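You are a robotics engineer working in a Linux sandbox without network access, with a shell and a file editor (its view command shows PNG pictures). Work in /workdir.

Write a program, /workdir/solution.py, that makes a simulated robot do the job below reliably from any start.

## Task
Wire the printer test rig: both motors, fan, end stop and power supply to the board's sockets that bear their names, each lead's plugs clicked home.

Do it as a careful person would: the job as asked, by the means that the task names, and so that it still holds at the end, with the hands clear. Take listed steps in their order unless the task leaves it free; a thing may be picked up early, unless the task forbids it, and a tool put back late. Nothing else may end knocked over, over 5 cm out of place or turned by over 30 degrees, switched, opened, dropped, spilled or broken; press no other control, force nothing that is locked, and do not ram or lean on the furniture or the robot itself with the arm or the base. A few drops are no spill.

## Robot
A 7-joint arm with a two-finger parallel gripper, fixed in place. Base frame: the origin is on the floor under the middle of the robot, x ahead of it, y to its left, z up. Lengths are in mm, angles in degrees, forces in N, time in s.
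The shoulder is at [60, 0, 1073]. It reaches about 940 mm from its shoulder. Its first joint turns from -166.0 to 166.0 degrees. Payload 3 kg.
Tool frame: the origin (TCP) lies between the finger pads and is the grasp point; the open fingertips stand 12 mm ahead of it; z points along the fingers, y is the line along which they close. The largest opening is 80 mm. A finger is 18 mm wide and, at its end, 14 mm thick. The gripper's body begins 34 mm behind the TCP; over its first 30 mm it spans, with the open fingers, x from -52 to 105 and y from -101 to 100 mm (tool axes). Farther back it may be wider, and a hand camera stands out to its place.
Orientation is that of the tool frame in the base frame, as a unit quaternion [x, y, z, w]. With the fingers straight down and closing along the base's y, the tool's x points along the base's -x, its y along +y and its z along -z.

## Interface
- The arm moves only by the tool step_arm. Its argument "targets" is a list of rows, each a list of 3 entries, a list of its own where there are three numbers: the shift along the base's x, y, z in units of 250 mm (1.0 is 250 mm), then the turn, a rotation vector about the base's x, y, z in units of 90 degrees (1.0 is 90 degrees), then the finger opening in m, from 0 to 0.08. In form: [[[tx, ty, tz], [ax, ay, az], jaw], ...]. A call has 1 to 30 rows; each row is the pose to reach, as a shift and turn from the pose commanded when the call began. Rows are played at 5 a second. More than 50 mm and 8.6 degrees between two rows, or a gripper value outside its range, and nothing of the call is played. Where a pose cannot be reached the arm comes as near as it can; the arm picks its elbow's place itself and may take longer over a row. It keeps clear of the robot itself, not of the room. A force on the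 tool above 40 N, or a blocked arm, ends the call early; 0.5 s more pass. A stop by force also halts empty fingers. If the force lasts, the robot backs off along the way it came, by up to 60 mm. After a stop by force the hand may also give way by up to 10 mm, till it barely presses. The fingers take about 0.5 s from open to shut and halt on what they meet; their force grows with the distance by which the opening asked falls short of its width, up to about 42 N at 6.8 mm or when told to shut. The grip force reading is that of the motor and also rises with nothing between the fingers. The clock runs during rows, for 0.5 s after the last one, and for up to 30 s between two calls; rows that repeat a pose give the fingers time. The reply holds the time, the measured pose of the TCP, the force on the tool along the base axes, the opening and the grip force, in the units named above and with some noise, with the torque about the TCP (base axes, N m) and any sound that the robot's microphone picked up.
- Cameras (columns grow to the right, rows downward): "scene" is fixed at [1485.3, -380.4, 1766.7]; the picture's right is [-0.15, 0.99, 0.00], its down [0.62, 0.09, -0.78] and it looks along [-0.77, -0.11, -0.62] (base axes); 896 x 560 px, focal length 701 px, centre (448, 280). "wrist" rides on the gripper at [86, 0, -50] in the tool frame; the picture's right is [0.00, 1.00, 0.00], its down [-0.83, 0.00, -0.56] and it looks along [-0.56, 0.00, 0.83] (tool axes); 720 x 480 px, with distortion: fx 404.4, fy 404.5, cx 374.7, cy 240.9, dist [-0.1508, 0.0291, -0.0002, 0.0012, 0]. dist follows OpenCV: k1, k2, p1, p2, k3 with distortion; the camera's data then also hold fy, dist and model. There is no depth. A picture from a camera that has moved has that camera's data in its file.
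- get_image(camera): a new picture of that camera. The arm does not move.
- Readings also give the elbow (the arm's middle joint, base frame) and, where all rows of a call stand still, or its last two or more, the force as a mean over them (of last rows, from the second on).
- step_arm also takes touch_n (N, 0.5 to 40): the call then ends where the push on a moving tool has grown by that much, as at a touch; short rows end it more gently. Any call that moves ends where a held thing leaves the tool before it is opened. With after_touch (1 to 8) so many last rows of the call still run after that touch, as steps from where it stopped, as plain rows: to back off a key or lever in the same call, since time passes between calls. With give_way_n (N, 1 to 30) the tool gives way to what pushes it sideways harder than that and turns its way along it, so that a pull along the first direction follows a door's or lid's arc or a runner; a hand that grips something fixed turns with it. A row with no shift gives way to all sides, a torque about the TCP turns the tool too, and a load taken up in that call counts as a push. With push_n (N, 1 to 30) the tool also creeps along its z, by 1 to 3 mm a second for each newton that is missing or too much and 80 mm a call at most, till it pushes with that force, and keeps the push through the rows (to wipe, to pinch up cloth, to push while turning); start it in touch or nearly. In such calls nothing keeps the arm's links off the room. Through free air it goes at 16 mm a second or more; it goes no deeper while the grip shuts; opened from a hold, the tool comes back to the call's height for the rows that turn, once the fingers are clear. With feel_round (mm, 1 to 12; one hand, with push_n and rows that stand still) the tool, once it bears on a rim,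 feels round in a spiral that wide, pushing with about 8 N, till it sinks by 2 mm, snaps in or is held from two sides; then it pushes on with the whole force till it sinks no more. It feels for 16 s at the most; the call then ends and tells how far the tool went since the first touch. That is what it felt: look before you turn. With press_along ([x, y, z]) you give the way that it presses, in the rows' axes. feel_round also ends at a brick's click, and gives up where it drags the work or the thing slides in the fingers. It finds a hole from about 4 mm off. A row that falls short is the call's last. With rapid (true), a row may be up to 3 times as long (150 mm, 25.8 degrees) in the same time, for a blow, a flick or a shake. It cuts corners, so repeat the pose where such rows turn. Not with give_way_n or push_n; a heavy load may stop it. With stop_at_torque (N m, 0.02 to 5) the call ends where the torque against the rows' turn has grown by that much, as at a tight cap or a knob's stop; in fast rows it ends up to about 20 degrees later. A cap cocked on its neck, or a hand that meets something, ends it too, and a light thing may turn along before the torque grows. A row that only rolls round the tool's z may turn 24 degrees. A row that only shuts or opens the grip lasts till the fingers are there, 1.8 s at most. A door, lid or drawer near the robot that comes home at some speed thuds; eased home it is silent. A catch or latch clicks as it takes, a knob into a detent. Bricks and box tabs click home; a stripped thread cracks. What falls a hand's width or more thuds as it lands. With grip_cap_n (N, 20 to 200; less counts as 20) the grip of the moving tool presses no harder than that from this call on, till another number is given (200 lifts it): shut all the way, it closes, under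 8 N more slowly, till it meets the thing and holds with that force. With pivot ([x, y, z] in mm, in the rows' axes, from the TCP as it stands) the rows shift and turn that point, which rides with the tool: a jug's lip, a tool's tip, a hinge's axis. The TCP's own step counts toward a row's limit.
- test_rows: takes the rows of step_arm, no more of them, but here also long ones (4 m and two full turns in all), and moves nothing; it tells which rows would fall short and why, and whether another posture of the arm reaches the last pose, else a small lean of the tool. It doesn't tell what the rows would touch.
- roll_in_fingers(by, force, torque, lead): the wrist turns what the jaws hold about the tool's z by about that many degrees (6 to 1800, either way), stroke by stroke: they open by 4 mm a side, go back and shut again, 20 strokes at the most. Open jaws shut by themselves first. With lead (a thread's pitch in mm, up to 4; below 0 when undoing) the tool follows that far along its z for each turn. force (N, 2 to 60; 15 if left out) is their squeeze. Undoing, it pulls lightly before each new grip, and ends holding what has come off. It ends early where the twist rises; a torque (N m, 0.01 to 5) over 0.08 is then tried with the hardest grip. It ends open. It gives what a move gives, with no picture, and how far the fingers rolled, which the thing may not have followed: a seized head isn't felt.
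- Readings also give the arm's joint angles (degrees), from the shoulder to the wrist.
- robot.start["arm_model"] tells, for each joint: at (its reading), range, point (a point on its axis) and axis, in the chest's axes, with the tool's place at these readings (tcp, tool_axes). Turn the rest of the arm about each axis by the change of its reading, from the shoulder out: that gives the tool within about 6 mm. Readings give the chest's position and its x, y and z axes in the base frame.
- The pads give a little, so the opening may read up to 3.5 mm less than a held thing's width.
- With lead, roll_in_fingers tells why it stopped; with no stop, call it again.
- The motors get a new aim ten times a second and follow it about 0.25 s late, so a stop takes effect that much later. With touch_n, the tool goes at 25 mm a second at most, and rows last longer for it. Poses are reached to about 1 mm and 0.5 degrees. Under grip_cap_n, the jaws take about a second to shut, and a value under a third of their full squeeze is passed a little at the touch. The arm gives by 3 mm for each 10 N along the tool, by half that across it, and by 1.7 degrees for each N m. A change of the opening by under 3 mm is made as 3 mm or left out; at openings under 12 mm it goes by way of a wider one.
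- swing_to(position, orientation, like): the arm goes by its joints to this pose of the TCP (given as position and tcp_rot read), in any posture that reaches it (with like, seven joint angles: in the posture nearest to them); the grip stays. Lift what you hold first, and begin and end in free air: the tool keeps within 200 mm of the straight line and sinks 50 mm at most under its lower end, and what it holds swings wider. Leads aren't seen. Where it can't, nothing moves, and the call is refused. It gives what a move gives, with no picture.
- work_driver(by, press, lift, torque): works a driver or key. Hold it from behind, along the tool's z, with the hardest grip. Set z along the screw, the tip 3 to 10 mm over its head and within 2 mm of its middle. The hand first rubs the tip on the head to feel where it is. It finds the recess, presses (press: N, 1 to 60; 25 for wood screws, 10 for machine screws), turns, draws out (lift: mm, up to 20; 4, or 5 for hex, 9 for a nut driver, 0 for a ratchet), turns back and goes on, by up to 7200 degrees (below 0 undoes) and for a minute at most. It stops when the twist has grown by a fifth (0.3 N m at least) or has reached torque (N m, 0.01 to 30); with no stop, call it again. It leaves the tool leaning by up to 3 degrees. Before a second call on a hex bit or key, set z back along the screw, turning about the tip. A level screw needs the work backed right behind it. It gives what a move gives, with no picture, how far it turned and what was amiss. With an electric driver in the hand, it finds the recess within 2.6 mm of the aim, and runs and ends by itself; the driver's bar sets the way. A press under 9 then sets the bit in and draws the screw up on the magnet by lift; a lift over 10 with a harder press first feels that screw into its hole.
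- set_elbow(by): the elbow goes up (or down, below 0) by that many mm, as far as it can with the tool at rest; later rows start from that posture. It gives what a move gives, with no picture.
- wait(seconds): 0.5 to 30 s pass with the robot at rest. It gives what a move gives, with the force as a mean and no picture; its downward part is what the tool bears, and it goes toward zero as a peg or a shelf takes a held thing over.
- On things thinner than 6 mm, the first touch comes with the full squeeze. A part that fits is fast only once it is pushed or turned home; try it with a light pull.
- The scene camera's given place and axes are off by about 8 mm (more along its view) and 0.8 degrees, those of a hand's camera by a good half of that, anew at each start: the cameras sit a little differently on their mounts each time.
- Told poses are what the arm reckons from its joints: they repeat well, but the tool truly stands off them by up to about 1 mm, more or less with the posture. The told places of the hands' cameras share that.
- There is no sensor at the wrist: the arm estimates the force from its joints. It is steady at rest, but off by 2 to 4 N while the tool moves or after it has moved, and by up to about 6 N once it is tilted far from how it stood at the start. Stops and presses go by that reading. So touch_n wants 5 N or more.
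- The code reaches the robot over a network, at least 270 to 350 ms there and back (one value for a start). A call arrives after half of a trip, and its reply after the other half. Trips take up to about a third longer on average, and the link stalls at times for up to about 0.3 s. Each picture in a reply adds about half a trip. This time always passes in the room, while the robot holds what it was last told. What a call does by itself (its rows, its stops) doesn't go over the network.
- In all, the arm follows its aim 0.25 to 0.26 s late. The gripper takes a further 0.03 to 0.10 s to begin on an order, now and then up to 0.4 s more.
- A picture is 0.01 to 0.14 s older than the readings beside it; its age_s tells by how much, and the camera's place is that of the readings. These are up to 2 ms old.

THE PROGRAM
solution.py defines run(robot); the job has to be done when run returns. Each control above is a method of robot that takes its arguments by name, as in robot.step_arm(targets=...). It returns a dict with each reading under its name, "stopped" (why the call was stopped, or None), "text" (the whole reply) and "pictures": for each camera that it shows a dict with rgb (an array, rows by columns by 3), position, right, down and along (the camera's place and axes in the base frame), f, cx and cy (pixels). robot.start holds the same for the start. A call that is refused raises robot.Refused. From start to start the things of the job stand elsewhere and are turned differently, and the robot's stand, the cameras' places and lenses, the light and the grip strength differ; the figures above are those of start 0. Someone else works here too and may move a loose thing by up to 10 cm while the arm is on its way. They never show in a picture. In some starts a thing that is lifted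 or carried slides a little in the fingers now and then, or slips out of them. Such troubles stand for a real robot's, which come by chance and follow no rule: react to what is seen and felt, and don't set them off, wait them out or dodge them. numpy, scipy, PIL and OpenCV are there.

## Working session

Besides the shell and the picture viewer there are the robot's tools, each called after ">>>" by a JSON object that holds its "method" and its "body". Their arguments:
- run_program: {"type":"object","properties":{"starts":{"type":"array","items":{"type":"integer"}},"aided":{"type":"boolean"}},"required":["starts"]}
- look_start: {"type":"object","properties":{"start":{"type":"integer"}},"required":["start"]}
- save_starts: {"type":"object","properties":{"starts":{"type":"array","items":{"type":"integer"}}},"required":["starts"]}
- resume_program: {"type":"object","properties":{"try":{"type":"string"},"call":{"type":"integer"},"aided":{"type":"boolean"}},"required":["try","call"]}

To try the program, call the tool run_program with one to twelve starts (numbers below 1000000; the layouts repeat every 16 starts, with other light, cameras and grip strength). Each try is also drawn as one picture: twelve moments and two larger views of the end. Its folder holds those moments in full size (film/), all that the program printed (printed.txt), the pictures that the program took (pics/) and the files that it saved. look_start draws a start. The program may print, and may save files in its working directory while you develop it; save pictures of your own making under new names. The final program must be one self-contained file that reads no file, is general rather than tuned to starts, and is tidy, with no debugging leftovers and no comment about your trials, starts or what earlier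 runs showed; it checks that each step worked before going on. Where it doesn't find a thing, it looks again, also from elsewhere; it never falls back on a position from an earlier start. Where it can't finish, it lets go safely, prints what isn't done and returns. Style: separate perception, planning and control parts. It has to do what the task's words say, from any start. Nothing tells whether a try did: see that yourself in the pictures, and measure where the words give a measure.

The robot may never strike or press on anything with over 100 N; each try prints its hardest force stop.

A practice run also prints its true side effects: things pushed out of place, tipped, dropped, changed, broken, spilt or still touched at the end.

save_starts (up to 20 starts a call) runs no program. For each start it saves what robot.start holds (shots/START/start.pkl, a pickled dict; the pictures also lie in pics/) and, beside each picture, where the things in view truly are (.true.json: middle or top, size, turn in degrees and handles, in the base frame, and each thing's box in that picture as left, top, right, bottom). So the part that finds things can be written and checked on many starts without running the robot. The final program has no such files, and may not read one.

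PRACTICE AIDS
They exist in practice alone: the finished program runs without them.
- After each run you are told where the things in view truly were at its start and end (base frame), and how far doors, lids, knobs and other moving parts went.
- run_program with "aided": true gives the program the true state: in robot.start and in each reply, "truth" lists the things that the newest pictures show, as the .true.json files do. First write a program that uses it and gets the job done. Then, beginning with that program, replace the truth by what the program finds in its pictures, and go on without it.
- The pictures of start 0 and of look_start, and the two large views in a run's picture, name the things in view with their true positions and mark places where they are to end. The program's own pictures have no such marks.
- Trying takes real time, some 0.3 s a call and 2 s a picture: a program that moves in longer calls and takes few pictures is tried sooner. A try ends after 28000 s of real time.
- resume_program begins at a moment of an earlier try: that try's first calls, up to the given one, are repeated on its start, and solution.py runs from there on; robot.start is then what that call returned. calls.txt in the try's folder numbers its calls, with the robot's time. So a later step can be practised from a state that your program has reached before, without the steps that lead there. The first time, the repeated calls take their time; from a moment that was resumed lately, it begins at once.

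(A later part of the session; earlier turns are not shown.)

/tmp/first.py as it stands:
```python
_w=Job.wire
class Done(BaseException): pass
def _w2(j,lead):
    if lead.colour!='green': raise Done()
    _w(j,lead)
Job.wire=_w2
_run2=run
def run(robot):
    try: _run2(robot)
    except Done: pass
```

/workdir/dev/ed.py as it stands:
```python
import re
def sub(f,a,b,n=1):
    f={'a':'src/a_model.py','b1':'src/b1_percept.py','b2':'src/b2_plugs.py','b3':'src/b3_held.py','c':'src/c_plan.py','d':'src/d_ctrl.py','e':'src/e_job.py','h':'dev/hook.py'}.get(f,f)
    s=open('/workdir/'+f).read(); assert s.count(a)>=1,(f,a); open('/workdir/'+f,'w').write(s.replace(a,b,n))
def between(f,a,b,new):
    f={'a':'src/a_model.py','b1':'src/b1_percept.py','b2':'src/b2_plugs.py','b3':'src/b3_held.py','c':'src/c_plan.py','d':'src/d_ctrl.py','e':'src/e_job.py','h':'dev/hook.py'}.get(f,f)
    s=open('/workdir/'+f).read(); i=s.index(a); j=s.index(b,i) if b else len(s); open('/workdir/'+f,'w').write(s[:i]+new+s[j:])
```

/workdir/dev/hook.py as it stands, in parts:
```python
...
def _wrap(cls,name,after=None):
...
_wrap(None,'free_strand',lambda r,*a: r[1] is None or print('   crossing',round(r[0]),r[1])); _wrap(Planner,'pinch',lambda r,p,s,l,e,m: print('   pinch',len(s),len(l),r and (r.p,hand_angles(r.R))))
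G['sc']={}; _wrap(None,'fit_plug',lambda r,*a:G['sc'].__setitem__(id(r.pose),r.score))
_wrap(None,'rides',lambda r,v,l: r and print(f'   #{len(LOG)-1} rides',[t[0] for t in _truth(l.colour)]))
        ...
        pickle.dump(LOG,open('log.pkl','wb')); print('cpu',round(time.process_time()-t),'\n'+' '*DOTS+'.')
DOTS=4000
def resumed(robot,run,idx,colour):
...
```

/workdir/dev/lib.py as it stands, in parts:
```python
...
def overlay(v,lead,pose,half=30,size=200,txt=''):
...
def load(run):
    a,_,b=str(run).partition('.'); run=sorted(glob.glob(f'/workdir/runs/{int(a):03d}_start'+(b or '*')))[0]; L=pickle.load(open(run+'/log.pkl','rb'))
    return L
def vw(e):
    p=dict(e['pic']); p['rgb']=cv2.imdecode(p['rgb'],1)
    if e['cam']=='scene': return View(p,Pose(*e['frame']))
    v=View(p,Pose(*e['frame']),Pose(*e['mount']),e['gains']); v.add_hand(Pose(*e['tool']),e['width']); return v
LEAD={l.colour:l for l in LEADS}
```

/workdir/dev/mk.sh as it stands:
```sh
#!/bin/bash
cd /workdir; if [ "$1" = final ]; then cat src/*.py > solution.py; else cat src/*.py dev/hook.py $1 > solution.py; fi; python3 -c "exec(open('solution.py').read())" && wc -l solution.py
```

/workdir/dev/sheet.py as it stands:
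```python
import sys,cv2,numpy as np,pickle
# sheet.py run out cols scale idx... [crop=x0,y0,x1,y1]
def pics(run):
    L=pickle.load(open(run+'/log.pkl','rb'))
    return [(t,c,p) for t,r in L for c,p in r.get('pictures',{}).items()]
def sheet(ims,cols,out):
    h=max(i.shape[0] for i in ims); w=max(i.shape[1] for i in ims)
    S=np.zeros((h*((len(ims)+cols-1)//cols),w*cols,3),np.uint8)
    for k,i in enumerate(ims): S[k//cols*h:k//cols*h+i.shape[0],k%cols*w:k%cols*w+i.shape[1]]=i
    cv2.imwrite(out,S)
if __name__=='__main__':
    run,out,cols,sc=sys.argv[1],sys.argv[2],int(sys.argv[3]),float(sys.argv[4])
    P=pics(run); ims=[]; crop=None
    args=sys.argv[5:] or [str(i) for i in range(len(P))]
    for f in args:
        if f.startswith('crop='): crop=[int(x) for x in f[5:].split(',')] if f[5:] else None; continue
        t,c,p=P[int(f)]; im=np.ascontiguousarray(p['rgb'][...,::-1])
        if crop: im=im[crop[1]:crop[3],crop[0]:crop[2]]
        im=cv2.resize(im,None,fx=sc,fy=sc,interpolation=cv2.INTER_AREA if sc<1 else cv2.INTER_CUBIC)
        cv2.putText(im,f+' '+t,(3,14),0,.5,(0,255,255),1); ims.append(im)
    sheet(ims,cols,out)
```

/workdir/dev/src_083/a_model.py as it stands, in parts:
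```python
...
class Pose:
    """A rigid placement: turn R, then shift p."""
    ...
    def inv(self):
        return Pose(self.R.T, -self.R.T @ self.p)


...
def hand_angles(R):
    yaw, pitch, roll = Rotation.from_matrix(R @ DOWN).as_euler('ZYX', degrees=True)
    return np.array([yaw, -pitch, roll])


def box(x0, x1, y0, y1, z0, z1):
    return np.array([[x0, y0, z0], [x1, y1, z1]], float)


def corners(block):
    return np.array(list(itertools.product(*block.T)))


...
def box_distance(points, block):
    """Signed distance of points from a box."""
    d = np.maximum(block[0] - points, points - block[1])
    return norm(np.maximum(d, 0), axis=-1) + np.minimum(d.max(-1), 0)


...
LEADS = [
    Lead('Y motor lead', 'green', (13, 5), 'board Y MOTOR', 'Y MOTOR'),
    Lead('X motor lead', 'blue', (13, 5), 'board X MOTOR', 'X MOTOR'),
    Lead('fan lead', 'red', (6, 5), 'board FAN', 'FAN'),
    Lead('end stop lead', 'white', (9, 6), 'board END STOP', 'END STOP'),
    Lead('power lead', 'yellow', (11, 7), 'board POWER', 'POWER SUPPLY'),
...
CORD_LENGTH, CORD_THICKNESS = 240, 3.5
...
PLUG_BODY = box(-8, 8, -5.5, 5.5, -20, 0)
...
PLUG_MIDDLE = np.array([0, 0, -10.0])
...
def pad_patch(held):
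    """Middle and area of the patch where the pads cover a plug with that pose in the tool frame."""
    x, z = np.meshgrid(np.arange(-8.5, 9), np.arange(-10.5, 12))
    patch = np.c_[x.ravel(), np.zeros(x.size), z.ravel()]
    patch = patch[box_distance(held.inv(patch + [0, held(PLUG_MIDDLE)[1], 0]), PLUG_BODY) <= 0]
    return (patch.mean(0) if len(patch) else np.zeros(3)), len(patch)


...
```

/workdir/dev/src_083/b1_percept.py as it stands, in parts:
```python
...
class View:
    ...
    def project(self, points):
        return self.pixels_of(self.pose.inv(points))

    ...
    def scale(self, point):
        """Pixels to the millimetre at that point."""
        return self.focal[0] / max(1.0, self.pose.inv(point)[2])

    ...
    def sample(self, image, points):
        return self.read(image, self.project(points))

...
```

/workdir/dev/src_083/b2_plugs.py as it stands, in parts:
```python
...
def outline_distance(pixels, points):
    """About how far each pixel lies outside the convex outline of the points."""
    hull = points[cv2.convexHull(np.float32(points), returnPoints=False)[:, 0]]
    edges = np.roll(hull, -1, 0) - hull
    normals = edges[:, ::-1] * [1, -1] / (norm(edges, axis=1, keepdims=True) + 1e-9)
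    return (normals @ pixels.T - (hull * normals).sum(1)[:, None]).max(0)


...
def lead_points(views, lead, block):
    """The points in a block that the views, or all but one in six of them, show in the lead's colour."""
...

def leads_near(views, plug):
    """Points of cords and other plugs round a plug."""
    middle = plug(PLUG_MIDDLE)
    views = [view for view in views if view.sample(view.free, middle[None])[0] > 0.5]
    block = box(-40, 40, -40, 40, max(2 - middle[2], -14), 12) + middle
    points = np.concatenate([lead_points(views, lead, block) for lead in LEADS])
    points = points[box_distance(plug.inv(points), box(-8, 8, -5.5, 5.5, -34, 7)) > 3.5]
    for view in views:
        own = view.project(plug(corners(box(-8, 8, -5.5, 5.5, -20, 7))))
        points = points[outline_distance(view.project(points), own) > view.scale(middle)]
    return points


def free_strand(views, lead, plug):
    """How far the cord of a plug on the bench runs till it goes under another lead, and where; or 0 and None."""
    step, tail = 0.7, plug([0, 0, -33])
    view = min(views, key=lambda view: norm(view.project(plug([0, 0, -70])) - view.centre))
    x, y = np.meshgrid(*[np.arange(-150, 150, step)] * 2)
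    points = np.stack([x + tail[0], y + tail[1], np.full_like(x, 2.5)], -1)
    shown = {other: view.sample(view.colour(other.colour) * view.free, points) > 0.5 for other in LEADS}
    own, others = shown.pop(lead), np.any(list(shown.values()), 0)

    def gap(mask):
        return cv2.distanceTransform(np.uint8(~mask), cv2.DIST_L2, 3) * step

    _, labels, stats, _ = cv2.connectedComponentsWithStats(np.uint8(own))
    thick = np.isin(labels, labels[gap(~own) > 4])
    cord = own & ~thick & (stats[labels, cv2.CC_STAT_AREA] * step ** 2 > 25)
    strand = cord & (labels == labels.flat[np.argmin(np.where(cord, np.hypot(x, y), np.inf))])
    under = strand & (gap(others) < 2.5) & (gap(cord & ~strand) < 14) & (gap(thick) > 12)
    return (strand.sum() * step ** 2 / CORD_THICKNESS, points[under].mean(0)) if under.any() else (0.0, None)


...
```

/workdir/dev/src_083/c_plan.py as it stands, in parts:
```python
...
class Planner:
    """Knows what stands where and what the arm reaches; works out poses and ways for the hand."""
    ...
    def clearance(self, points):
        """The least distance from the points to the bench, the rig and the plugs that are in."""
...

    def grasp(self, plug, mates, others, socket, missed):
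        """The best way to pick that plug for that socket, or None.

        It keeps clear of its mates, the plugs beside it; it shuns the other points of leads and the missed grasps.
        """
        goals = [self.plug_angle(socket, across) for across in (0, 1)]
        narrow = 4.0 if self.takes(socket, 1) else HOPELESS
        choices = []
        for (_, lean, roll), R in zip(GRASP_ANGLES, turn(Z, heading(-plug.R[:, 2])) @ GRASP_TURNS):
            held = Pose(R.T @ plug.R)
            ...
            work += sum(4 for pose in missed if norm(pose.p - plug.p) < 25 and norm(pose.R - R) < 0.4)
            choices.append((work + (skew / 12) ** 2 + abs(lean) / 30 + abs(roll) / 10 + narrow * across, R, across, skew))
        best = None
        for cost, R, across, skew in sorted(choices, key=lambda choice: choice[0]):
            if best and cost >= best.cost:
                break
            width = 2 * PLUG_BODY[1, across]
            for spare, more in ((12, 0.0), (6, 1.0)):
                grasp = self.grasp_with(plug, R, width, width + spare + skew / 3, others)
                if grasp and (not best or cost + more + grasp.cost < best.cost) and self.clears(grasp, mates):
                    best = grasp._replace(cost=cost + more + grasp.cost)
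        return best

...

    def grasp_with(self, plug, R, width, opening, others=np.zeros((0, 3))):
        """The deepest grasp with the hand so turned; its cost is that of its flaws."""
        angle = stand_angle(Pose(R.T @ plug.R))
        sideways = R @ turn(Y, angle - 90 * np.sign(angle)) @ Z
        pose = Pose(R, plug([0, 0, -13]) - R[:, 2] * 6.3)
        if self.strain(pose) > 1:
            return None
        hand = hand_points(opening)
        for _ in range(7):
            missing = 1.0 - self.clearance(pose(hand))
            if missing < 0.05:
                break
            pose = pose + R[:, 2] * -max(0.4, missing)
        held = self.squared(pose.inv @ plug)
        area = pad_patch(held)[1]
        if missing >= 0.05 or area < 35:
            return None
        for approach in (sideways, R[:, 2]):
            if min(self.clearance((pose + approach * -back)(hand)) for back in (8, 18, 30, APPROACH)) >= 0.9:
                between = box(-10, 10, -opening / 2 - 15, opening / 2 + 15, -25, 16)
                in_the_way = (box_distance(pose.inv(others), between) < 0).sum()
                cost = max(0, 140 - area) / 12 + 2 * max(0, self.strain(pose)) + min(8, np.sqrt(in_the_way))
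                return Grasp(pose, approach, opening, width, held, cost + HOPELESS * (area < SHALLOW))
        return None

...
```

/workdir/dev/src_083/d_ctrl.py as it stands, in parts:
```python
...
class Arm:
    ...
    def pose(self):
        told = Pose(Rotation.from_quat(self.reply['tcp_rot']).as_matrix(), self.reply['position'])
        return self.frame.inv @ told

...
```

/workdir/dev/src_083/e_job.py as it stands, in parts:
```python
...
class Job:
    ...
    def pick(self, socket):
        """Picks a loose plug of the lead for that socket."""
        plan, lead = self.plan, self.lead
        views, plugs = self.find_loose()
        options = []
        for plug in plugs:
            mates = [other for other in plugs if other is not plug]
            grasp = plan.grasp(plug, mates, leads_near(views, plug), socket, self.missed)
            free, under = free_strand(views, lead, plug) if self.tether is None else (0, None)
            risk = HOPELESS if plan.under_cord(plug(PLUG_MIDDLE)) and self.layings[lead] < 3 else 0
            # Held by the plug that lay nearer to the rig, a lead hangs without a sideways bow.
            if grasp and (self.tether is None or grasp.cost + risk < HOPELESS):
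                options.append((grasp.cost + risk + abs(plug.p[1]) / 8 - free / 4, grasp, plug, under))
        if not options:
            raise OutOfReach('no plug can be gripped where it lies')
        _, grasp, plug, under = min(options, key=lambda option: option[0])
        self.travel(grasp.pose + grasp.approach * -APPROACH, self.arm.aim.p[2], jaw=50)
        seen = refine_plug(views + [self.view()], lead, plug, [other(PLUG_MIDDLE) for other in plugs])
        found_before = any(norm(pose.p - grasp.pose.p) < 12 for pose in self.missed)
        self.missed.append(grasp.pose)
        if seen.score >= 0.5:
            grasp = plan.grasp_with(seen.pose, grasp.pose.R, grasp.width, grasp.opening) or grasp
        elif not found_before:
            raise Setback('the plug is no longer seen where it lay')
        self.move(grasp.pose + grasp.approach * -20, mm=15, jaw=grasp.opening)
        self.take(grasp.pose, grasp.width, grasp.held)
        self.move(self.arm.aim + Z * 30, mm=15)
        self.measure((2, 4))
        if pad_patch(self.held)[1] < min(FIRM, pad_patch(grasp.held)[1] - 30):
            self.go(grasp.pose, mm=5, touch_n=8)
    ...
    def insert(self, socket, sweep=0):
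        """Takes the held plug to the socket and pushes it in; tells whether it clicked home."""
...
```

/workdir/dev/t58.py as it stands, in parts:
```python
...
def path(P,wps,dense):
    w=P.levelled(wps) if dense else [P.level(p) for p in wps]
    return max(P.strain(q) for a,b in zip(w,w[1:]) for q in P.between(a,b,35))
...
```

```bash
cd /workdir/dev; cat > t81.py <<'EOF'
from lib import *
ims=[]
for run,i,k in (('082.474',7,1),('084.1018',7,1),('082.481',7,1),('077.449',7,1),('082.483',8,1),('082.477',26,0),('082.480',74,1),('082.464',57,0)):
    L=load(run); e=L[i]; c,p,_=e['plugs'][k]; plug=Pose(*p); views=[vw(L[k]) for k in (i-2,i-1,i)]; middle=plug(PLUG_MIDDLE)
    block=box(-30,30,-30,30,max(2-middle[2],-14),12)+middle
    P=plug.inv(np.concatenate([lead_points(views,o,block) for o in LEADS if o.colour!=c]))
    d=box_distance(P,PLUG_BODY)
    print(run,np.histogram(d,[-9,0.01,1,2,3,4,5,6,7,8,10])[0],[round(float(x),1) for x in plug(P[d<6]).mean(0)] if (d<6).any() else '')
    ims.append(overlay(views[1],LEAD[c],plug,40,300,run))
cv2.imwrite('/workdir/v/a.png',np.vstack([np.hstack(ims[:4]),np.hstack(ims[4:])]))
EOF
python3 t81.py; grep -n "^PLUG_BODY" ../src/a_model.py; for s in 481:82 449:77 1009:72; do :; done; ../dev/pr.sh 82 481 0 30 | cut -c1-150 | head -14; ../dev/pr.sh 82 474 0 30 | cut -c1-150 | sed -n 3,14p
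```

```text
082.474 [ 0  0  5 17 14 10  9  7  9 12] [45.3, 280.9, 4.2]
084.1018 [ 0  0  9 16 15  7  8  5  7 12] [45.0, 281.2, 3.9]
082.481 [ 0  0  0 11  9 10  8  5  2  7] [83.0, 281.1, 3.4]
077.449 [ 0  0  1 12 12  7  9  7  1  7] [81.4, 281.1, 3.6]
082.483 [ 0  0  0  0  0  8  3 15  5 21] [81.8, 290.3, 3.5]
082.477 [ 0  0  0  0  0  9  6 14  8 22] [47.9, -374.0, 4.0]
082.480 [ 0  0  4 14 19 17  9 12 14 20] [87.9, -297.2, 4.0]
082.464 [ 0  1  5  6  8 12 14 20 26 59] [-26.5, 39.6, 21.0]
150:PLUG_BODY = box(-8, 8, -5.5, 5.5, -20, 0)
[0|0] find_rig green 
 rig [713. -6.1 881.] 0.01 mount [-0.4 2.4 2.] [-0.63, -0.17, 0.43] [0.97, 0.99, 1.04]
[10|16] pick green board Y MOTOR
 #7 plug [105.6 337. 4.7] dir 162 dip 0 roll 2 sc 0.92 err [1.1 0. 0.4] 0
 #7 plug [90.5 291. 5.2] dir 162 dip 2 roll 0 sc 0.91 err [-0.1 -0.9 1.] 2
 grasp [161.8 -20. 0.] [104.8 337.2 15.4] open 29 w 16.0 cost 23.1 others 256
 grasp [-18. 8. 0.] [92.2 290.5 14.1] open 28 w 16.0 cost 5.8 others 264
 #9 held [3.5 6.4] 100 sc 0.43 w 15 exp [2.8 8.4] 97 true [2.7 7.7] [98, 98]
[23|42] stand_up green board Y MOTOR
 wall ([83.0, -28.0, 60.0], 48, 5.1, 21)
 #10 hanging [1.5 -10.1 0.]
 swing 0/5/9/32 1/7/11/32 0/11/16/32 3/11/16/20 6/11/16/20 10/9/12/20 16/5/6/19 19/4/6/18 20/4/5/18 21/4/5/18
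 #11 held [-4.1 9.2] 29 sc 0.65@29 0.30@100 w 15 exp [-2.5 8.] 19 true [-5.2 10.9] [27, 23]
 #12 hanging [-1.8 6.1 -0.]
[10|42] pick green board Y MOTOR
 #7 plug [65.7 336. 5.5] dir 158 dip 0 roll 2 sc 0.92 err [-0.1 1.4 0.] 1
 #7 plug [48.4 291.5 5.7] dir 159 dip 0 roll 3 sc 0.90 err [-0.4 0.9 0.2] 0
 grasp [-21.8 -0. 0.] [68.5 334.9 13.] open 29 w 16.0 cost 3.3 others 339
 grasp [-31.3 -0. 0.] [51.2 290.4 13.] open 31 w 16.0 cost 5.9 others 386
 #9 held [3. 7.] 91 sc 0.69 w 15 exp [2.5 7.1] 89 true [2.2 6.3] [90, 90]
[23|65] stand_up green board Y MOTOR
 wall ([83.0, -28.0, 60.0], 42, 5.2, 19)
 #10 hanging [-1. 2.3 0.]
 swing 1/5/10/26 2/7/12/24 2/10/17/24 3/12/19/22 5/12/20/24 11/6/12/20 14/6/10/21 17/5/11/21 19/5/11/21
 #11 held [-4.2 9.4] 29 sc 0.63@29 0.66@29 w 15 exp [-3.1 8.5] 15 true [-4.3 8.5] [25, 17]
```

View /workdir/v/a.png

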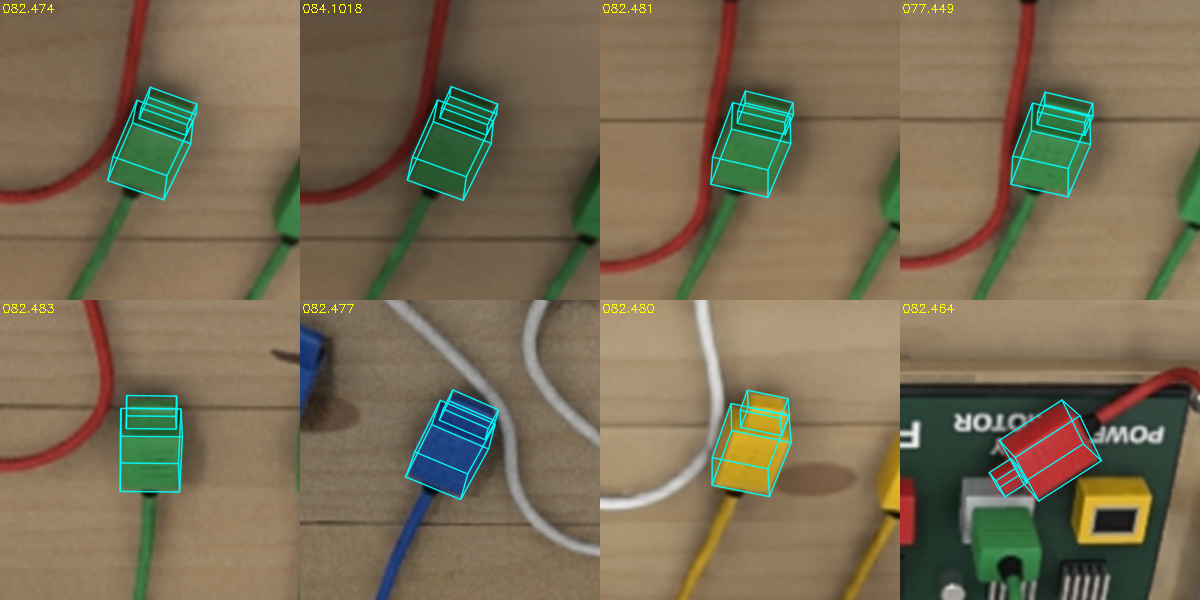

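```bash
cd /workdir; cat > /tmp/e2.py <<'EOF'
import sys; sys.path.insert(0,'/workdir/dev')
from ed import *
between('b2','def leads_near(views, plug):','def free_strand','''def points_round(views, leads, plug, reach):
    """The views that show a plug, and the points of those leads within that reach of it."""
    middle = plug(PLUG_MIDDLE)
    views = [view for view in views if view.sample(view.free, middle[None])[0] > 0.5]
    block = box(-reach, reach, -reach, reach, max(2 - middle[2], -14), 12) + middle
    return views, np.concatenate([lead_points(views, lead, block) for lead in leads])


def leads_near(views, plug):
    """Points of cords and other plugs round a plug."""
    views, points = points_round(views, LEADS, plug, 40)
    points = points[box_distance(plug.inv(points), box(-8, 8, -5.5, 5.5, -34, 7)) > 3.5]
    for view in views:
        own = view.project(plug(corners(box(-8, 8, -5.5, 5.5, -20, 7))))
        points = points[outline_distance(view.project(points), own) > view.scale(plug(PLUG_MIDDLE))]
    return points


def touches_other(views, lead, plug):
    """Whether another lead lies so close to a plug that the fingers could shut on both."""
    _, points = points_round(views, [other for other in LEADS if other is not lead], plug, 20)
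    return (box_distance(plug.inv(points), PLUG_BODY) < 5).sum() > 16


''')
sub('c','def grasp(self, plug, mates, others, socket, missed):','def grasp(self, plug, mates, others, socket, missed, floor):')
sub('c','''"""The best way to pick that plug for that socket, or None.''','''"""The best way to pick that plug for that socket with the fingertips no lower than the floor, or None.''')
sub('c','width + spare + skew / 3, others)','width + spare + skew / 3, floor, others)')
sub('c','def grasp_with(self, plug, R, width, opening, others=','def grasp_with(self, plug, R, width, opening, floor, others=')
sub('c','''            missing = 1.0 - self.clearance(pose(hand))
            if missing < 0.05:''','''            missing = max(1.0 - self.clearance(pose(hand)), floor - pose(hand)[:, 2].min())
            if missing < 0.05:''')
sub('e','''            grasp = plan.grasp(plug, mates, leads_near(views, plug), socket, self.missed)
''','''            # The fingertips stay above a cord that lies against the plug; better still, they take the other plug.
            floor = CORD_THICKNESS + 0.6 if touches_other(views, lead, plug) else 0.0
            grasp = plan.grasp(plug, mates, leads_near(views, plug), socket, self.missed, floor)
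''')
sub('e','''options.append((grasp.cost + risk + abs(plug.p[1]) / 8 - free / 4, grasp, plug, under))''','''options.append((grasp.cost + risk + 1.5 * floor + abs(plug.p[1]) / 8 - free / 4, grasp, plug, floor, under))''')
sub('e','_, grasp, plug, under = min(','_, grasp, plug, floor, under = min(')
sub('e','grasp.width, grasp.opening) or grasp','grasp.width, grasp.opening, floor) or grasp')
sub('h',"G['sc']={};","_wrap(None,'touches_other',lambda r,*a: r and print('   touches'))\nG['sc']={};")
EOF
python3 /tmp/e2.py; grep -n "grasp_with(\|\.grasp(" src/*.py | cut -c1-170; awk 'length>128' src/*.py; cat > dev/t82.py <<'EOF'
from lib import *
for run,i in (('082.474',7),('084.1018',7),('082.481',7),('077.449',7),('082.483',8),('082.477',26),('082.480',74)):
    L=load(run); e=L[i]; views=[vw(L[k]) for k in (i-2,i-1,i)]; F=Pose(*e['frame'])
    plan=Planner(F.inv(np.array([60,0,1073.])))
    plugs=[Pose(*p) for c,p,_ in e['plugs']]; lead=LEAD[e['plugs'][0][0]]
    for plug in plugs:
        t=touches_other(views,lead,plug); floor=4.1*t
        g=plan.grasp(plug,[o for o in plugs if o is not plug],leads_near(views,plug),lead.board,[],floor)
        print(run,t,plug.p.round(),g and (hand_angles(g.pose.R),g.pose.p,round(g.cost,1),round(pad_patch(g.held)[1]),round(g.cost+1.5*floor+abs(plug.p[1])/8,1)))
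EOF
cd dev; python3 t82.py
```

```text
src/c_plan.py:273:                grasp = self.grasp_with(plug, R, width, width + spare + skew / 3, floor, others)
src/c_plan.py:285:    def grasp_with(self, plug, R, width, opening, floor, others=np.zeros((0, 3))):
src/e_job.py:247:            grasp = plan.grasp(plug, mates, leads_near(views, plug), socket, self.missed, floor)
src/e_job.py:261:            grasp = plan.grasp_with(seen.pose, grasp.pose.R, grasp.width, grasp.opening, floor) or grasp
082.474 False [ 56. 340.   5.] (array([-21.78,  -0.  ,   0.  ]), array([ 68.52, 334.89,  13.  ]), np.float64(3.3), 160, np.float64(45.8))
082.474 True [ 39. 295.   6.] (array([-31.29,  -0.  ,   0.  ]), array([ 51.18, 290.42,  16.1 ]), np.float64(8.2), 112, np.float64(51.3))
084.1018 False [ 57. 340.   5.] (array([-21.75,  -0.  ,   0.  ]), array([ 69.34, 334.98,  13.  ]), np.float64(3.5), 160, np.float64(45.9))
084.1018 True [ 40. 295.   5.] (array([-31.44,  -0.  ,   0.  ]), array([ 51.69, 290.24,  16.1 ]), np.float64(7.5), 112, np.float64(50.5))
082.481 False [ 96. 340.   5.] (array([161.84, -20.  ,   0.  ]), array([104.77, 337.24,  15.44]), np.float64(23.1), 111, np.float64(65.6))
082.481 True [ 81. 294.   5.] (array([-18.04,  -0.  ,   0.  ]), array([ 93.36, 290.09,  16.1 ]), np.float64(8.7), 110, np.float64(51.7))
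077.449 False [ 95. 340.   5.] (array([161.29, -20.  ,   0.  ]), array([103.65, 336.77,  15.48]), np.float64(22.5), 119, np.float64(64.9))
077.449 True [ 80. 294.   5.] (array([-17.86,  -0.  ,   0.  ]), array([ 92.14, 289.93,  16.1 ]), np.float64(8.6), 112, np.float64(51.5))
082.483 False [ 85. 350.   5.] (array([-1.1, -0. ,  0. ]), array([ 98.49, 349.89,  13.  ]), np.float64(1.5), 160, np.float64(45.3))
082.483 False [ 84. 302.   6.] (array([-0.95, -0.  ,  0.  ]), array([ 96.94, 301.9 ,  13.  ]), np.float64(9.5), 176, np.float64(47.3))
082.477 False [  43. -385.    6.] (array([-29.36,  -0.  ,   0.  ]), array([  54.55, -391.46,   13.  ]), np.float64(9.5), 160, np.float64(57.7))
082.477 False [  20. -427.    6.] (array([-29.24,  -0.  ,   0.  ]), array([  31.29, -433.42,   13.  ]), np.float64(1.6), 160, np.float64(54.9))
082.480 False [  90. -237.    5.] (array([-11.34,  -0.  ,   0.  ]), array([ 102.33, -239.33,   13.  ]), np.float64(1.6), 144, np.float64(31.2))
082.480 True [  80. -284.    5.] (array([-20.8,  -0. ,   0. ]), array([  92.33, -286.38,   16.1 ]), np.float64(9.6), 112, np.float64(51.2))
```

```bash
cd /workdir; sed -i 's/^DOTS=4000/DOTS=4000/' dev/hook.py; dev/mk.sh /tmp/first.py
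```

```text
2246 solution.py
```

>>> {"method": "run_program", "body": {"starts": [1018,490,506,522,481,497,513,529], "aided": true}}

```text
start 1018: the program ran to its end; ended at 247 s after 127 calls; force stops 0; side effects: none; picture: runs/085_start1018/film.png
truly, at the start (base frame, mm): green motor lead middle [788.0, 383.0, 883.0]; green plug middle [728.0, 431.0, 885.0], turned -111.0 degrees; green plug middle [711.0, 387.0, 885.0], turned -111.0 degrees; red fan lead middle [684.0, 357.0, 883.0]; red plug middle [613.0, 390.0, 885.0], turned -91.0 degrees; red plug middle [612.0, 342.0, 885.0], turned -91.0 degrees; yellow power lead middle [838.0, -138.0, 883.0]; yellow plug middle [763.0, -118.0, 885.0], turned -86.0 degrees; yellow plug middle [767.0, -165.0, 885.0], turned -86.0 degrees; white switch lead middle [734.0, -273.0, 883.0]; white plug middle [683.0, -212.0, 885.0], turned -125.0 degrees; white plug middle [662.0, -255.0, 885.0], turned -124.0 degrees; blue motor lead middle [801.0, -321.0, 883.0]; blue plug middle [726.0, -329.0, 886.0], turned -65.0 degrees; blue plug middle [744.0, -374.0, 885.0], turned -62.0 degrees
truly, at the end (base frame, mm): green motor lead middle [734.0, 95.0, 946.0]; green plug middle [748.0, 57.0, 950.0], turned -90.0 degrees; green plug middle [663.0, 128.0, 915.0], turned -90.0 degrees; red fan lead middle [684.0, 357.0, 883.0]; red plug middle [613.0, 390.0, 885.0], turned -91.0 degrees; red plug middle [612.0, 342.0, 885.0], turned -91.0 degrees; yellow power lead middle [838.0, -138.0, 883.0]; yellow plug middle [763.0, -118.0, 885.0], turned -86.0 degrees; yellow plug middle [767.0, -165.0, 885.0], turned -86.0 degrees; white switch lead middle [734.0, -273.0, 883.0]; blue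 motor lead middle [801.0, -321.0, 883.0]; blue plug middle [726.0, -329.0, 886.0], turned -65.0 degrees; blue plug middle [744.0, -374.0, 885.0], turned -62.0 degrees; glass wash jar middle [890.0, 120.0, 925.0], turned -90.0 degrees; frame corner screw middle [870.0, -28.0, 902.0], turned to 0.0 degrees (shut 0.0, open 1440.0); frame corner middle [901.0, -50.0, 889.0], turned -90.0 degrees
truly, parts that move: frame corner screw turns from 0 (shut) to 1440 (open) degrees: 0 at the start, 0 to 0 on the way, 0 at the end
                                                                                                                                                                                                                                                                                                                                                                                                                                                                                                                                                                                                                                                                                                                                                                                                                                                                                                                                                                                                                                                                                                                                                                                                                                                                                                                                                                                                                                                                                                                                                                                                                                                                                                                                                                                                                                                                                                                                             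                                                                                                                                                                                                                                                                                                                                                                                                                                                                                                                                                                                                                                                     .

start 490: the program ran to its end; ended at 217 s after 111 calls; force stops 0; side effects: none; picture: runs/085_start490/film.png
truly, at the start (base frame, mm): green motor lead middle [788.0, 383.0, 883.0]; green plug middle [728.0, 431.0, 885.0], turned -111.0 degrees; green plug middle [711.0, 386.0, 885.0], turned -111.0 degrees; red fan lead middle [684.0, 356.0, 883.0]; red plug middle [613.0, 390.0, 885.0], turned -91.0 degrees; red plug middle [612.0, 342.0, 885.0], turned -91.0 degrees; yellow power lead middle [838.0, -139.0, 883.0]; yellow plug middle [763.0, -118.0, 885.0], turned -86.0 degrees; yellow plug middle [767.0, -166.0, 885.0], turned -86.0 degrees; white switch lead middle [734.0, -274.0, 883.0]; white plug middle [683.0, -212.0, 885.0], turned -125.0 degrees; white plug middle [662.0, -255.0, 885.0], turned -124.0 degrees; blue motor lead middle [801.0, -321.0, 883.0]; blue plug middle [726.0, -330.0, 886.0], turned -65.0 degrees; blue plug middle [744.0, -375.0, 885.0], turned -62.0 degrees
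truly, at the end (base frame, mm): green motor lead middle [725.0, 92.0, 956.0]; green plug middle [663.0, 128.0, 915.0], turned -90.0 degrees; green plug middle [746.0, 57.0, 949.0], turned 90.0 degrees; red fan lead middle [684.0, 356.0, 883.0]; red plug middle [613.0, 390.0, 885.0], turned -91.0 degrees; red plug middle [612.0, 342.0, 885.0], turned -91.0 degrees; yellow power lead middle [838.0, -139.0, 883.0]; yellow plug middle [763.0, -118.0, 885.0], turned -86.0 degrees; yellow plug middle [767.0, -166.0, 885.0], turned -86.0 degrees; white switch lead middle [734.0, -274.0, 883.0]; white plug middle [683.0, -212.0, 885.0], turned -125.0 degrees; white plug middle [662.0, -255.0, 885.0], turned -124.0 degrees; blue motor lead middle [801.0, -321.0, 883.0]; blue plug middle [726.0, -330.0, 886.0], turned -65.0 degrees; blue plug middle [744.0, -375.0, 885.0], turned -62.0 degrees; glass wash jar middle [890.0, 120.0, 925.0], turned -90.0 degrees
truly, parts that move: frame corner screw turns from 0 (shut) to 1440 (open) degrees: 0 at the start, 0 to 0 on the way, 0 at the end
                                                                                                                                                                                                                                                                                                                                                                                                                                                                                                                                                                                                                                                                                                                                                                                                                                                                                                                                                                                                                                                                                                                                                                                                                                                                                                                                                 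                                                                                                                                                                                                                                                                                                                                                                                                                                                                                                                                                                                                                                                                                                                                                                                                                                                                                                                                                                                                                                                                                                                                                                                                                                                 .

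start 506: the program ran to its end; ended at 251 s after 119 calls; force stops 0; side effects: none; picture: runs/085_start506/film.png
truly, at the start (base frame, mm): green motor lead middle [788.0, 383.0, 883.0]; green plug middle [728.0, 431.0, 885.0], turned -111.0 degrees; green plug middle [711.0, 386.0, 885.0], turned -111.0 degrees; red fan lead middle [684.0, 356.0, 883.0]; red plug middle [613.0, 390.0, 885.0], turned -91.0 degrees; red plug middle [612.0, 342.0, 885.0], turned -91.0 degrees; yellow power lead middle [838.0, -139.0, 883.0]; yellow plug middle [763.0, -118.0, 885.0], turned -86.0 degrees; yellow plug middle [767.0, -166.0, 885.0], turned -86.0 degrees; white switch lead middle [734.0, -274.0, 883.0]; white plug middle [683.0, -212.0, 885.0], turned -125.0 degrees; white plug middle [662.0, -255.0, 885.0], turned -124.0 degrees; blue motor lead middle [801.0, -321.0, 883.0]; blue plug middle [726.0, -330.0, 886.0], turned -65.0 degrees; blue plug middle [744.0, -375.0, 885.0], turned -62.0 degrees
truly, at the end (base frame, mm): green motor lead middle [722.0, 86.0, 955.0]; green plug middle [662.0, 127.0, 915.0], turned -90.0 degrees; green plug middle [747.0, 57.0, 950.0], turned 90.0 degrees; red fan lead middle [684.0, 356.0, 883.0]; red plug middle [613.0, 390.0, 885.0], turned -91.0 degrees; red plug middle [612.0, 342.0, 885.0], turned -91.0 degrees; yellow power lead middle [838.0, -139.0, 883.0]; yellow plug middle [763.0, -118.0, 885.0], turned -86.0 degrees; yellow plug middle [767.0, -166.0, 885.0], turned -86.0 degrees; white switch lead middle [734.0, -274.0, 883.0]; white plug middle [683.0, -212.0, 885.0], turned -125.0 degrees; white plug middle [662.0, -255.0, 885.0], turned -124.0 degrees; blue motor lead middle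 [801.0, -321.0, 883.0]; blue plug middle [726.0, -330.0, 886.0], turned -65.0 degrees; blue plug middle [744.0, -375.0, 885.0], turned -62.0 degrees; glass wash jar middle [890.0, 120.0, 925.0], turned -90.0 degrees
truly, parts that move: frame corner screw turns from 0 (shut) to 1440 (open) degrees: 0 at the start, 0 to 0 on the way, 0 at the end
                                                                                                                                                                                                                                                                                                                                                                                                                                                                                                                                                                                                                                                                                                                                                                                                                                                                                                                                                                                                                                                                                                                                                                                                                                                                                                                                                                                                                                                                                                                                                                                                                                                                                                                                                                                                                                                                                                                                                                                                                                                                                                                                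                                                                                                                                                                                                                                                                                                                                                                                                                                                                  .

start 522: the program ran to its end; ended at 199 s after 107 calls; force stops 0; side effects: none; picture: runs/085_start522/film.png
truly, at the start (base frame, mm): green motor lead middle [788.0, 383.0, 883.0]; green plug middle [728.0, 431.0, 885.0], turned -111.0 degrees; green plug middle [711.0, 386.0, 885.0], turned -111.0 degrees; red fan lead middle [684.0, 356.0, 883.0]; red plug middle [613.0, 390.0, 885.0], turned -91.0 degrees; red plug middle [612.0, 342.0, 885.0], turned -91.0 degrees; yellow power lead middle [838.0, -139.0, 883.0]; yellow plug middle [763.0, -118.0, 885.0], turned -86.0 degrees; yellow plug middle [767.0, -166.0, 885.0], turned -86.0 degrees; white switch lead middle [734.0, -274.0, 883.0]; white plug middle [683.0, -212.0, 885.0], turned -125.0 degrees; white plug middle [662.0, -255.0, 885.0], turned -124.0 degrees; blue motor lead middle [801.0, -321.0, 883.0]; blue plug middle [726.0, -330.0, 886.0], turned -65.0 degrees; blue plug middle [744.0, -375.0, 885.0], turned -62.0 degrees
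truly, at the end (base frame, mm): green motor lead middle [725.0, 83.0, 956.0]; green plug middle [664.0, 128.0, 915.0], turned -90.0 degrees; green plug middle [747.0, 57.0, 950.0], turned 90.0 degrees; red fan lead middle [684.0, 356.0, 883.0]; red plug middle [613.0, 390.0, 885.0], turned -91.0 degrees; red plug middle [612.0, 342.0, 885.0], turned -91.0 degrees; yellow power lead middle [838.0, -139.0, 883.0]; yellow plug middle [763.0, -118.0, 885.0], turned -86.0 degrees; yellow plug middle [767.0, -166.0, 885.0], turned -86.0 degrees; blue motor lead middle [801.0, -321.0, 883.0]; glass wash jar middle [890.0, 120.0, 925.0], turned -90.0 degrees; frame corner screw middle [870.0, -28.0, 902.0], turned to 0.0 degrees (shut 0.0, open 1440.0); frame corner middle [901.0, -50.0, 889.0], turned -90.0 degrees; wire brush middle [890.0, 340.0, 900.0], turned -87.0 degrees; empty spool middle [1005.0, 185.0, 903.0], turned -82.0 degrees; filament dryer dial middle [1104.0, -20.0, 923.0], turned to 0.0 degrees (shut 0.0, open 180.0)
truly, parts that move: frame corner screw turns from 0 (shut) to 1440 (open) degrees: 0 at the start, 0 to 0 on the way, 0 at the end; filament dryer dial turns from 0 (shut) to 180 (open) degrees: 0 at the start, 0 to 0 on the way, 0 at the end
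                                                                                                                                                                                                                                                                                                                                                                                                                                                                                                                                                                                                                                                                                                                                                                                                                                                                                                                                                                                                                                                                                                                                                                                                                                                                                                                                                                                                                                                                                                                                                                                                                                                                                                                                                                                                                                                                                                                                                                                                                                                                                                                                                                                                                                                                                                                                                                                                                                                                                                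                                                                                                  .

start 481: the program ran to its end; ended at 207 s after 109 calls; force stops 0; side effects: none; picture: runs/085_start481/film.png
truly, at the start (base frame, mm): green motor lead middle [880.0, 287.0, 883.0]; green plug middle [817.0, 331.0, 885.0], turned -108.0 degrees; green plug middle [803.0, 286.0, 885.0], turned -108.0 degrees; red fan lead middle [808.0, 249.0, 883.0]; red plug middle [737.0, 283.0, 885.0], turned -93.0 degrees; red plug middle [734.0, 235.0, 885.0], turned -93.0 degrees; yellow power lead middle [745.0, -272.0, 883.0]; yellow plug middle [690.0, -255.0, 885.0], turned -116.0 degrees; yellow plug middle [669.0, -298.0, 885.0], turned -116.0 degrees; white switch lead middle [845.0, -304.0, 883.0]; white plug middle [769.0, -289.0, 885.0], turned -84.0 degrees; white plug middle [775.0, -337.0, 885.0], turned -84.0 degrees; blue motor lead middle [745.0, -406.0, 883.0]; blue plug middle [669.0, -415.0, 885.0], turned -65.0 degrees; blue plug middle [689.0, -459.0, 885.0], turned -65.0 degrees
truly, at the end (base frame, mm): green motor lead middle [780.0, -1.0, 950.0]; green plug middle [796.0, -43.0, 949.0], turned -90.0 degrees; green plug middle [713.0, 28.0, 915.0], turned -90.0 degrees; red fan lead middle [808.0, 248.0, 883.0]; red plug middle [737.0, 283.0, 885.0], turned -94.0 degrees; red plug middle [734.0, 235.0, 885.0], turned -93.0 degrees; yellow power lead middle [745.0, -272.0, 883.0]; white switch lead middle [845.0, -304.0, 883.0]; white plug middle [769.0, -289.0, 885.0], turned -84.0 degrees; white plug middle [775.0, -337.0, 885.0], turned -84.0 degrees; blue motor lead middle [745.0, -406.0, 883.0]; blue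 plug middle [669.0, -415.0, 885.0], turned -65.0 degrees; blue plug middle [689.0, -459.0, 885.0], turned -65.0 degrees; glass wash jar middle [940.0, 20.0, 925.0], turned -90.0 degrees; frame corner screw middle [920.0, -128.0, 902.0], turned to 0.0 degrees (shut 0.0, open 1440.0); frame corner middle [951.0, -150.0, 889.0], turned -90.0 degrees
truly, parts that move: frame corner screw turns from 0 (shut) to 1440 (open) degrees: 0 at the start, 0 to 0 on the way, 0 at the end
                                                                                                                                                                                                                                                                                                                                                                                                                                                                                                                                                                                                                                                                                                                                                                                                                                                                                                                                                                                                                                                                                                                                                                                                                                                                                                                                                                                                                                                                                                                                                                                                                                                                                                                                                                                                                                                                                                                                                                                           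                                                                                                                                                                                                                                                                                                                                                                                                                                                                                                                                                                                                       .

start 497: the program ran to its end; ended at 205 s after 111 calls; force stops 0; side effects: none; picture: runs/085_start497/film.png
truly, at the start (base frame, mm): green motor lead middle [880.0, 287.0, 883.0]; green plug middle [817.0, 331.0, 885.0], turned -108.0 degrees; green plug middle [803.0, 286.0, 885.0], turned -108.0 degrees; red fan lead middle [808.0, 249.0, 883.0]; red plug middle [737.0, 283.0, 885.0], turned -93.0 degrees; red plug middle [734.0, 235.0, 885.0], turned -93.0 degrees; yellow power lead middle [745.0, -272.0, 883.0]; yellow plug middle [690.0, -255.0, 885.0], turned -116.0 degrees; yellow plug middle [669.0, -298.0, 885.0], turned -116.0 degrees; white switch lead middle [845.0, -304.0, 883.0]; white plug middle [769.0, -289.0, 885.0], turned -84.0 degrees; white plug middle [775.0, -337.0, 885.0], turned -84.0 degrees; blue motor lead middle [745.0, -406.0, 883.0]; blue plug middle [669.0, -415.0, 885.0], turned -65.0 degrees; blue plug middle [689.0, -459.0, 885.0], turned -65.0 degrees
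truly, at the end (base frame, mm): green motor lead middle [780.0, -6.0, 948.0]; green plug middle [795.0, -43.0, 950.0], turned -90.0 degrees; green plug middle [712.0, 28.0, 915.0], turned -90.0 degrees; red fan lead middle [808.0, 248.0, 883.0]; red plug middle [737.0, 283.0, 885.0], turned -93.0 degrees; red plug middle [734.0, 235.0, 885.0], turned -93.0 degrees; yellow power lead middle [745.0, -272.0, 883.0]; yellow plug middle [690.0, -255.0, 885.0], turned -116.0 degrees; yellow plug middle [669.0, -298.0, 885.0], turned -116.0 degrees; white switch lead middle [845.0, -304.0, 883.0]; white plug middle [769.0, -289.0, 885.0], turned -84.0 degrees; white plug middle [775.0, -337.0, 885.0], turned -84.0 degrees; blue motor lead middle [745.0, -406.0, 883.0]; blue plug middle [669.0, -415.0, 885.0], turned -65.0 degrees; blue plug middle [689.0, -459.0, 885.0], turned -65.0 degrees; glass wash jar middle [940.0, 20.0, 925.0], turned -90.0 degrees
truly, parts that move: frame corner screw turns from 0 (shut) to 1440 (open) degrees: 0 at the start, 0 to 0 on the way, 0 at the end
                                                                                                                                                                                                                                                                                                                                                                                                                                                                                                                                                                                                                                                                                                                                                                                                                                                                                                                                                                                                                                                                                                                                                                                                                                                                                                                                                 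                                                                                                                                                                                                                                                                                                                                                                                                                                                                                                                                                                                                                                                                                                                                                                                                                                                                                                                                                                                                                                                                                                                                                                                                                                                 .

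start 513: the program ran to its end; ended at 207 s after 109 calls; force stops 0; side effects: none; picture: runs/085_start513/film.png
truly, at the start (base frame, mm): green motor lead middle [880.0, 287.0, 883.0]; green plug middle [817.0, 331.0, 885.0], turned -108.0 degrees; green plug middle [803.0, 286.0, 885.0], turned -108.0 degrees; red fan lead middle [808.0, 249.0, 883.0]; red plug middle [737.0, 283.0, 885.0], turned -93.0 degrees; red plug middle [734.0, 235.0, 885.0], turned -93.0 degrees; yellow power lead middle [745.0, -272.0, 883.0]; yellow plug middle [690.0, -255.0, 885.0], turned -116.0 degrees; yellow plug middle [669.0, -298.0, 885.0], turned -116.0 degrees; white switch lead middle [845.0, -304.0, 883.0]; white plug middle [769.0, -289.0, 885.0], turned -84.0 degrees; white plug middle [775.0, -337.0, 885.0], turned -84.0 degrees; blue motor lead middle [745.0, -406.0, 883.0]; blue plug middle [669.0, -415.0, 885.0], turned -65.0 degrees; blue plug middle [689.0, -459.0, 885.0], turned -65.0 degrees
truly, at the end (base frame, mm): green motor lead middle [780.0, -7.0, 947.0]; green plug middle [795.0, -43.0, 950.0], turned -90.0 degrees; green plug middle [712.0, 28.0, 915.0], turned -90.0 degrees; red fan lead middle [808.0, 249.0, 883.0]; yellow power lead middle [745.0, -272.0, 883.0]; yellow plug middle [690.0, -255.0, 885.0], turned -116.0 degrees; yellow plug middle [669.0, -298.0, 885.0], turned -116.0 degrees; white switch lead middle [845.0, -304.0, 883.0]; white plug middle [769.0, -289.0, 885.0], turned -84.0 degrees; white plug middle [775.0, -337.0, 885.0], turned -84.0 degrees; blue motor lead middle [745.0, -406.0, 883.0]; blue plug middle [669.0, -415.0, 885.0], turned -65.0 degrees; blue plug middle [689.0, -459.0,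 885.0], turned -65.0 degrees; glass wash jar middle [940.0, 20.0, 925.0], turned -90.0 degrees; frame corner screw middle [920.0, -128.0, 902.0], turned to 0.0 degrees (shut 0.0, open 1440.0); frame corner middle [951.0, -150.0, 889.0], turned -90.0 degrees
truly, parts that move: frame corner screw turns from 0 (shut) to 1440 (open) degrees: 0 at the start, 0 to 0 on the way, 0 at the end
                                                                                                                                                                                                                                                                                                                                                                                                                                                                                                                                                                                                                                                                                                                                                                                                                                                                                                                                                                                                                                                                                                                                                                                                                                                                                                                                                                                                                                                                                                                                                                                                                                                                                                                                                                                                                                                                                                                                                                                                                                                                                      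                                                                                                                                                                                                                                                                                                                                                                                                                                                                                                            .

start 529: the program ran to its end; ended at 216 s after 107 calls; force stops 0; side effects: none; picture: runs/085_start529/film.png
truly, at the start (base frame, mm): green motor lead middle [880.0, 287.0, 883.0]; green plug middle [817.0, 331.0, 885.0], turned -108.0 degrees; green plug middle [803.0, 286.0, 885.0], turned -108.0 degrees; red fan lead middle [808.0, 249.0, 883.0]; red plug middle [737.0, 283.0, 885.0], turned -93.0 degrees; red plug middle [734.0, 235.0, 885.0], turned -93.0 degrees; yellow power lead middle [745.0, -272.0, 883.0]; yellow plug middle [690.0, -255.0, 885.0], turned -116.0 degrees; yellow plug middle [669.0, -298.0, 885.0], turned -116.0 degrees; white switch lead middle [845.0, -304.0, 883.0]; white plug middle [769.0, -289.0, 885.0], turned -84.0 degrees; white plug middle [775.0, -337.0, 885.0], turned -84.0 degrees; blue motor lead middle [745.0, -406.0, 883.0]; blue plug middle [669.0, -415.0, 885.0], turned -65.0 degrees; blue plug middle [689.0, -459.0, 885.0], turned -65.0 degrees
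truly, at the end (base frame, mm): green motor lead middle [782.0, -7.0, 947.0]; green plug middle [795.0, -43.0, 950.0], turned -90.0 degrees; green plug middle [713.0, 28.0, 915.0], turned -90.0 degrees; red fan lead middle [808.0, 249.0, 883.0]; red plug middle [738.0, 283.0, 885.0], turned -91.0 degrees; red plug middle [734.0, 235.0, 885.0], turned -93.0 degrees; yellow power lead middle [745.0, -272.0, 883.0]; yellow plug middle [690.0, -255.0, 885.0], turned -116.0 degrees; yellow plug middle [669.0, -298.0, 885.0], turned -116.0 degrees; white switch lead middle [845.0, -304.0, 883.0]; white plug middle [769.0, -289.0, 885.0], turned -84.0 degrees; white plug middle [775.0, -337.0, 885.0], turned -84.0 degrees; blue motor lead middle [745.0, -406.0, 883.0]; blue plug middle [669.0, -415.0, 885.0], turned -65.0 degrees; blue plug middle [689.0, -459.0, 885.0], turned -65.0 degrees; glass wash jar middle [940.0, 20.0, 925.0], turned -90.0 degrees
truly, parts that move: frame corner screw turns from 0 (shut) to 1440 (open) degrees: 0 at the start, 0 to 0 on the way, 0 at the end
                                                                                                                                                                                                                                                                                                                                                                                                                                                                                                                                                                                                                                                                                                                                                                                                                                                                                                                                                                                                                                                                                                                                                                                                                                                                                                                                                 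                                                                                                                                                                                                                                                                                                                                                                                                                                                                                                                                                                                                                                                                                                                                                                                                                                                                                                                                                                                                                                                                                                                                                                                                                                                 .
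```

```bash
cd /workdir; for s in 1018 490 506 522 481 497 513 529; do echo "== $s $(grep -c touches runs/085_start$s/printed.txt) $(grep -c 'stand_up' runs/085_start$s/printed.txt)"; grep -E "lead: |STOP[0-9]" runs/085_start$s/printed.txt | cut -c1-120; grep -m1 held runs/085_start$s/printed.txt | cut -c1-110; done; dev/mk.sh final; awk 'length>128' solution.py | wc -l; grep -c -i -E "debug|truth|pickle|open\(" solution.py; cp solution.py dev/final_086.py; rm -rf dev/src_086; cp -r src dev/src_086
```

```text
== 1018 2 2
Y motor lead: stopped in row 2: the held thing left the tool; the commanded pose is now the measured one
     [22] [ 68.8 334.9  42.9] F [-0.  -0.4  0.9] w 0.0 22.5 stopped in row 2: the held thing left the tool; th
== 490 1 2
   #9 held [2.8 8. ] 89 sc 0.62 w 15 exp [2.5 8.3] 89 true [2.3 6.9] [89, 91]
== 506 1 3
   #9 held [4.  6.9] 93 sc 0.67 w 15 exp [3.  8.3] 90 true [2.5 6.3] [91, 89]
== 522 1 2
   #9 held [4.6 6.5] 92 sc 0.75 w 15 exp [3.3 8.1] 89 true [3.4 7.3] [91, 89]
== 481 1 2
   #9 held [3.6 9.5] 90 sc 0.60 w 15 exp [ 2.8 11. ] 88 true [ 3.8 10.9] [90, 90]
== 497 1 2
   #9 held [ 2.6 10.4] 91 sc 0.60 w 15 exp [ 2.9 10. ] 89 true [2.2 9.9] [91, 89]
== 513 1 2
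   #9 held [ 3.3 10.5] 91 sc 0.67 w 15 exp [ 3.2 10.6] 89 true [2.8 9.7] [90, 90]
== 529 1 2
   #9 held [ 2.5 10.1] 91 sc 0.57 w 15 exp [ 2.6 10.3] 88 true [ 2.3 10.4] [90, 90]
2096 solution.py
0
0
```

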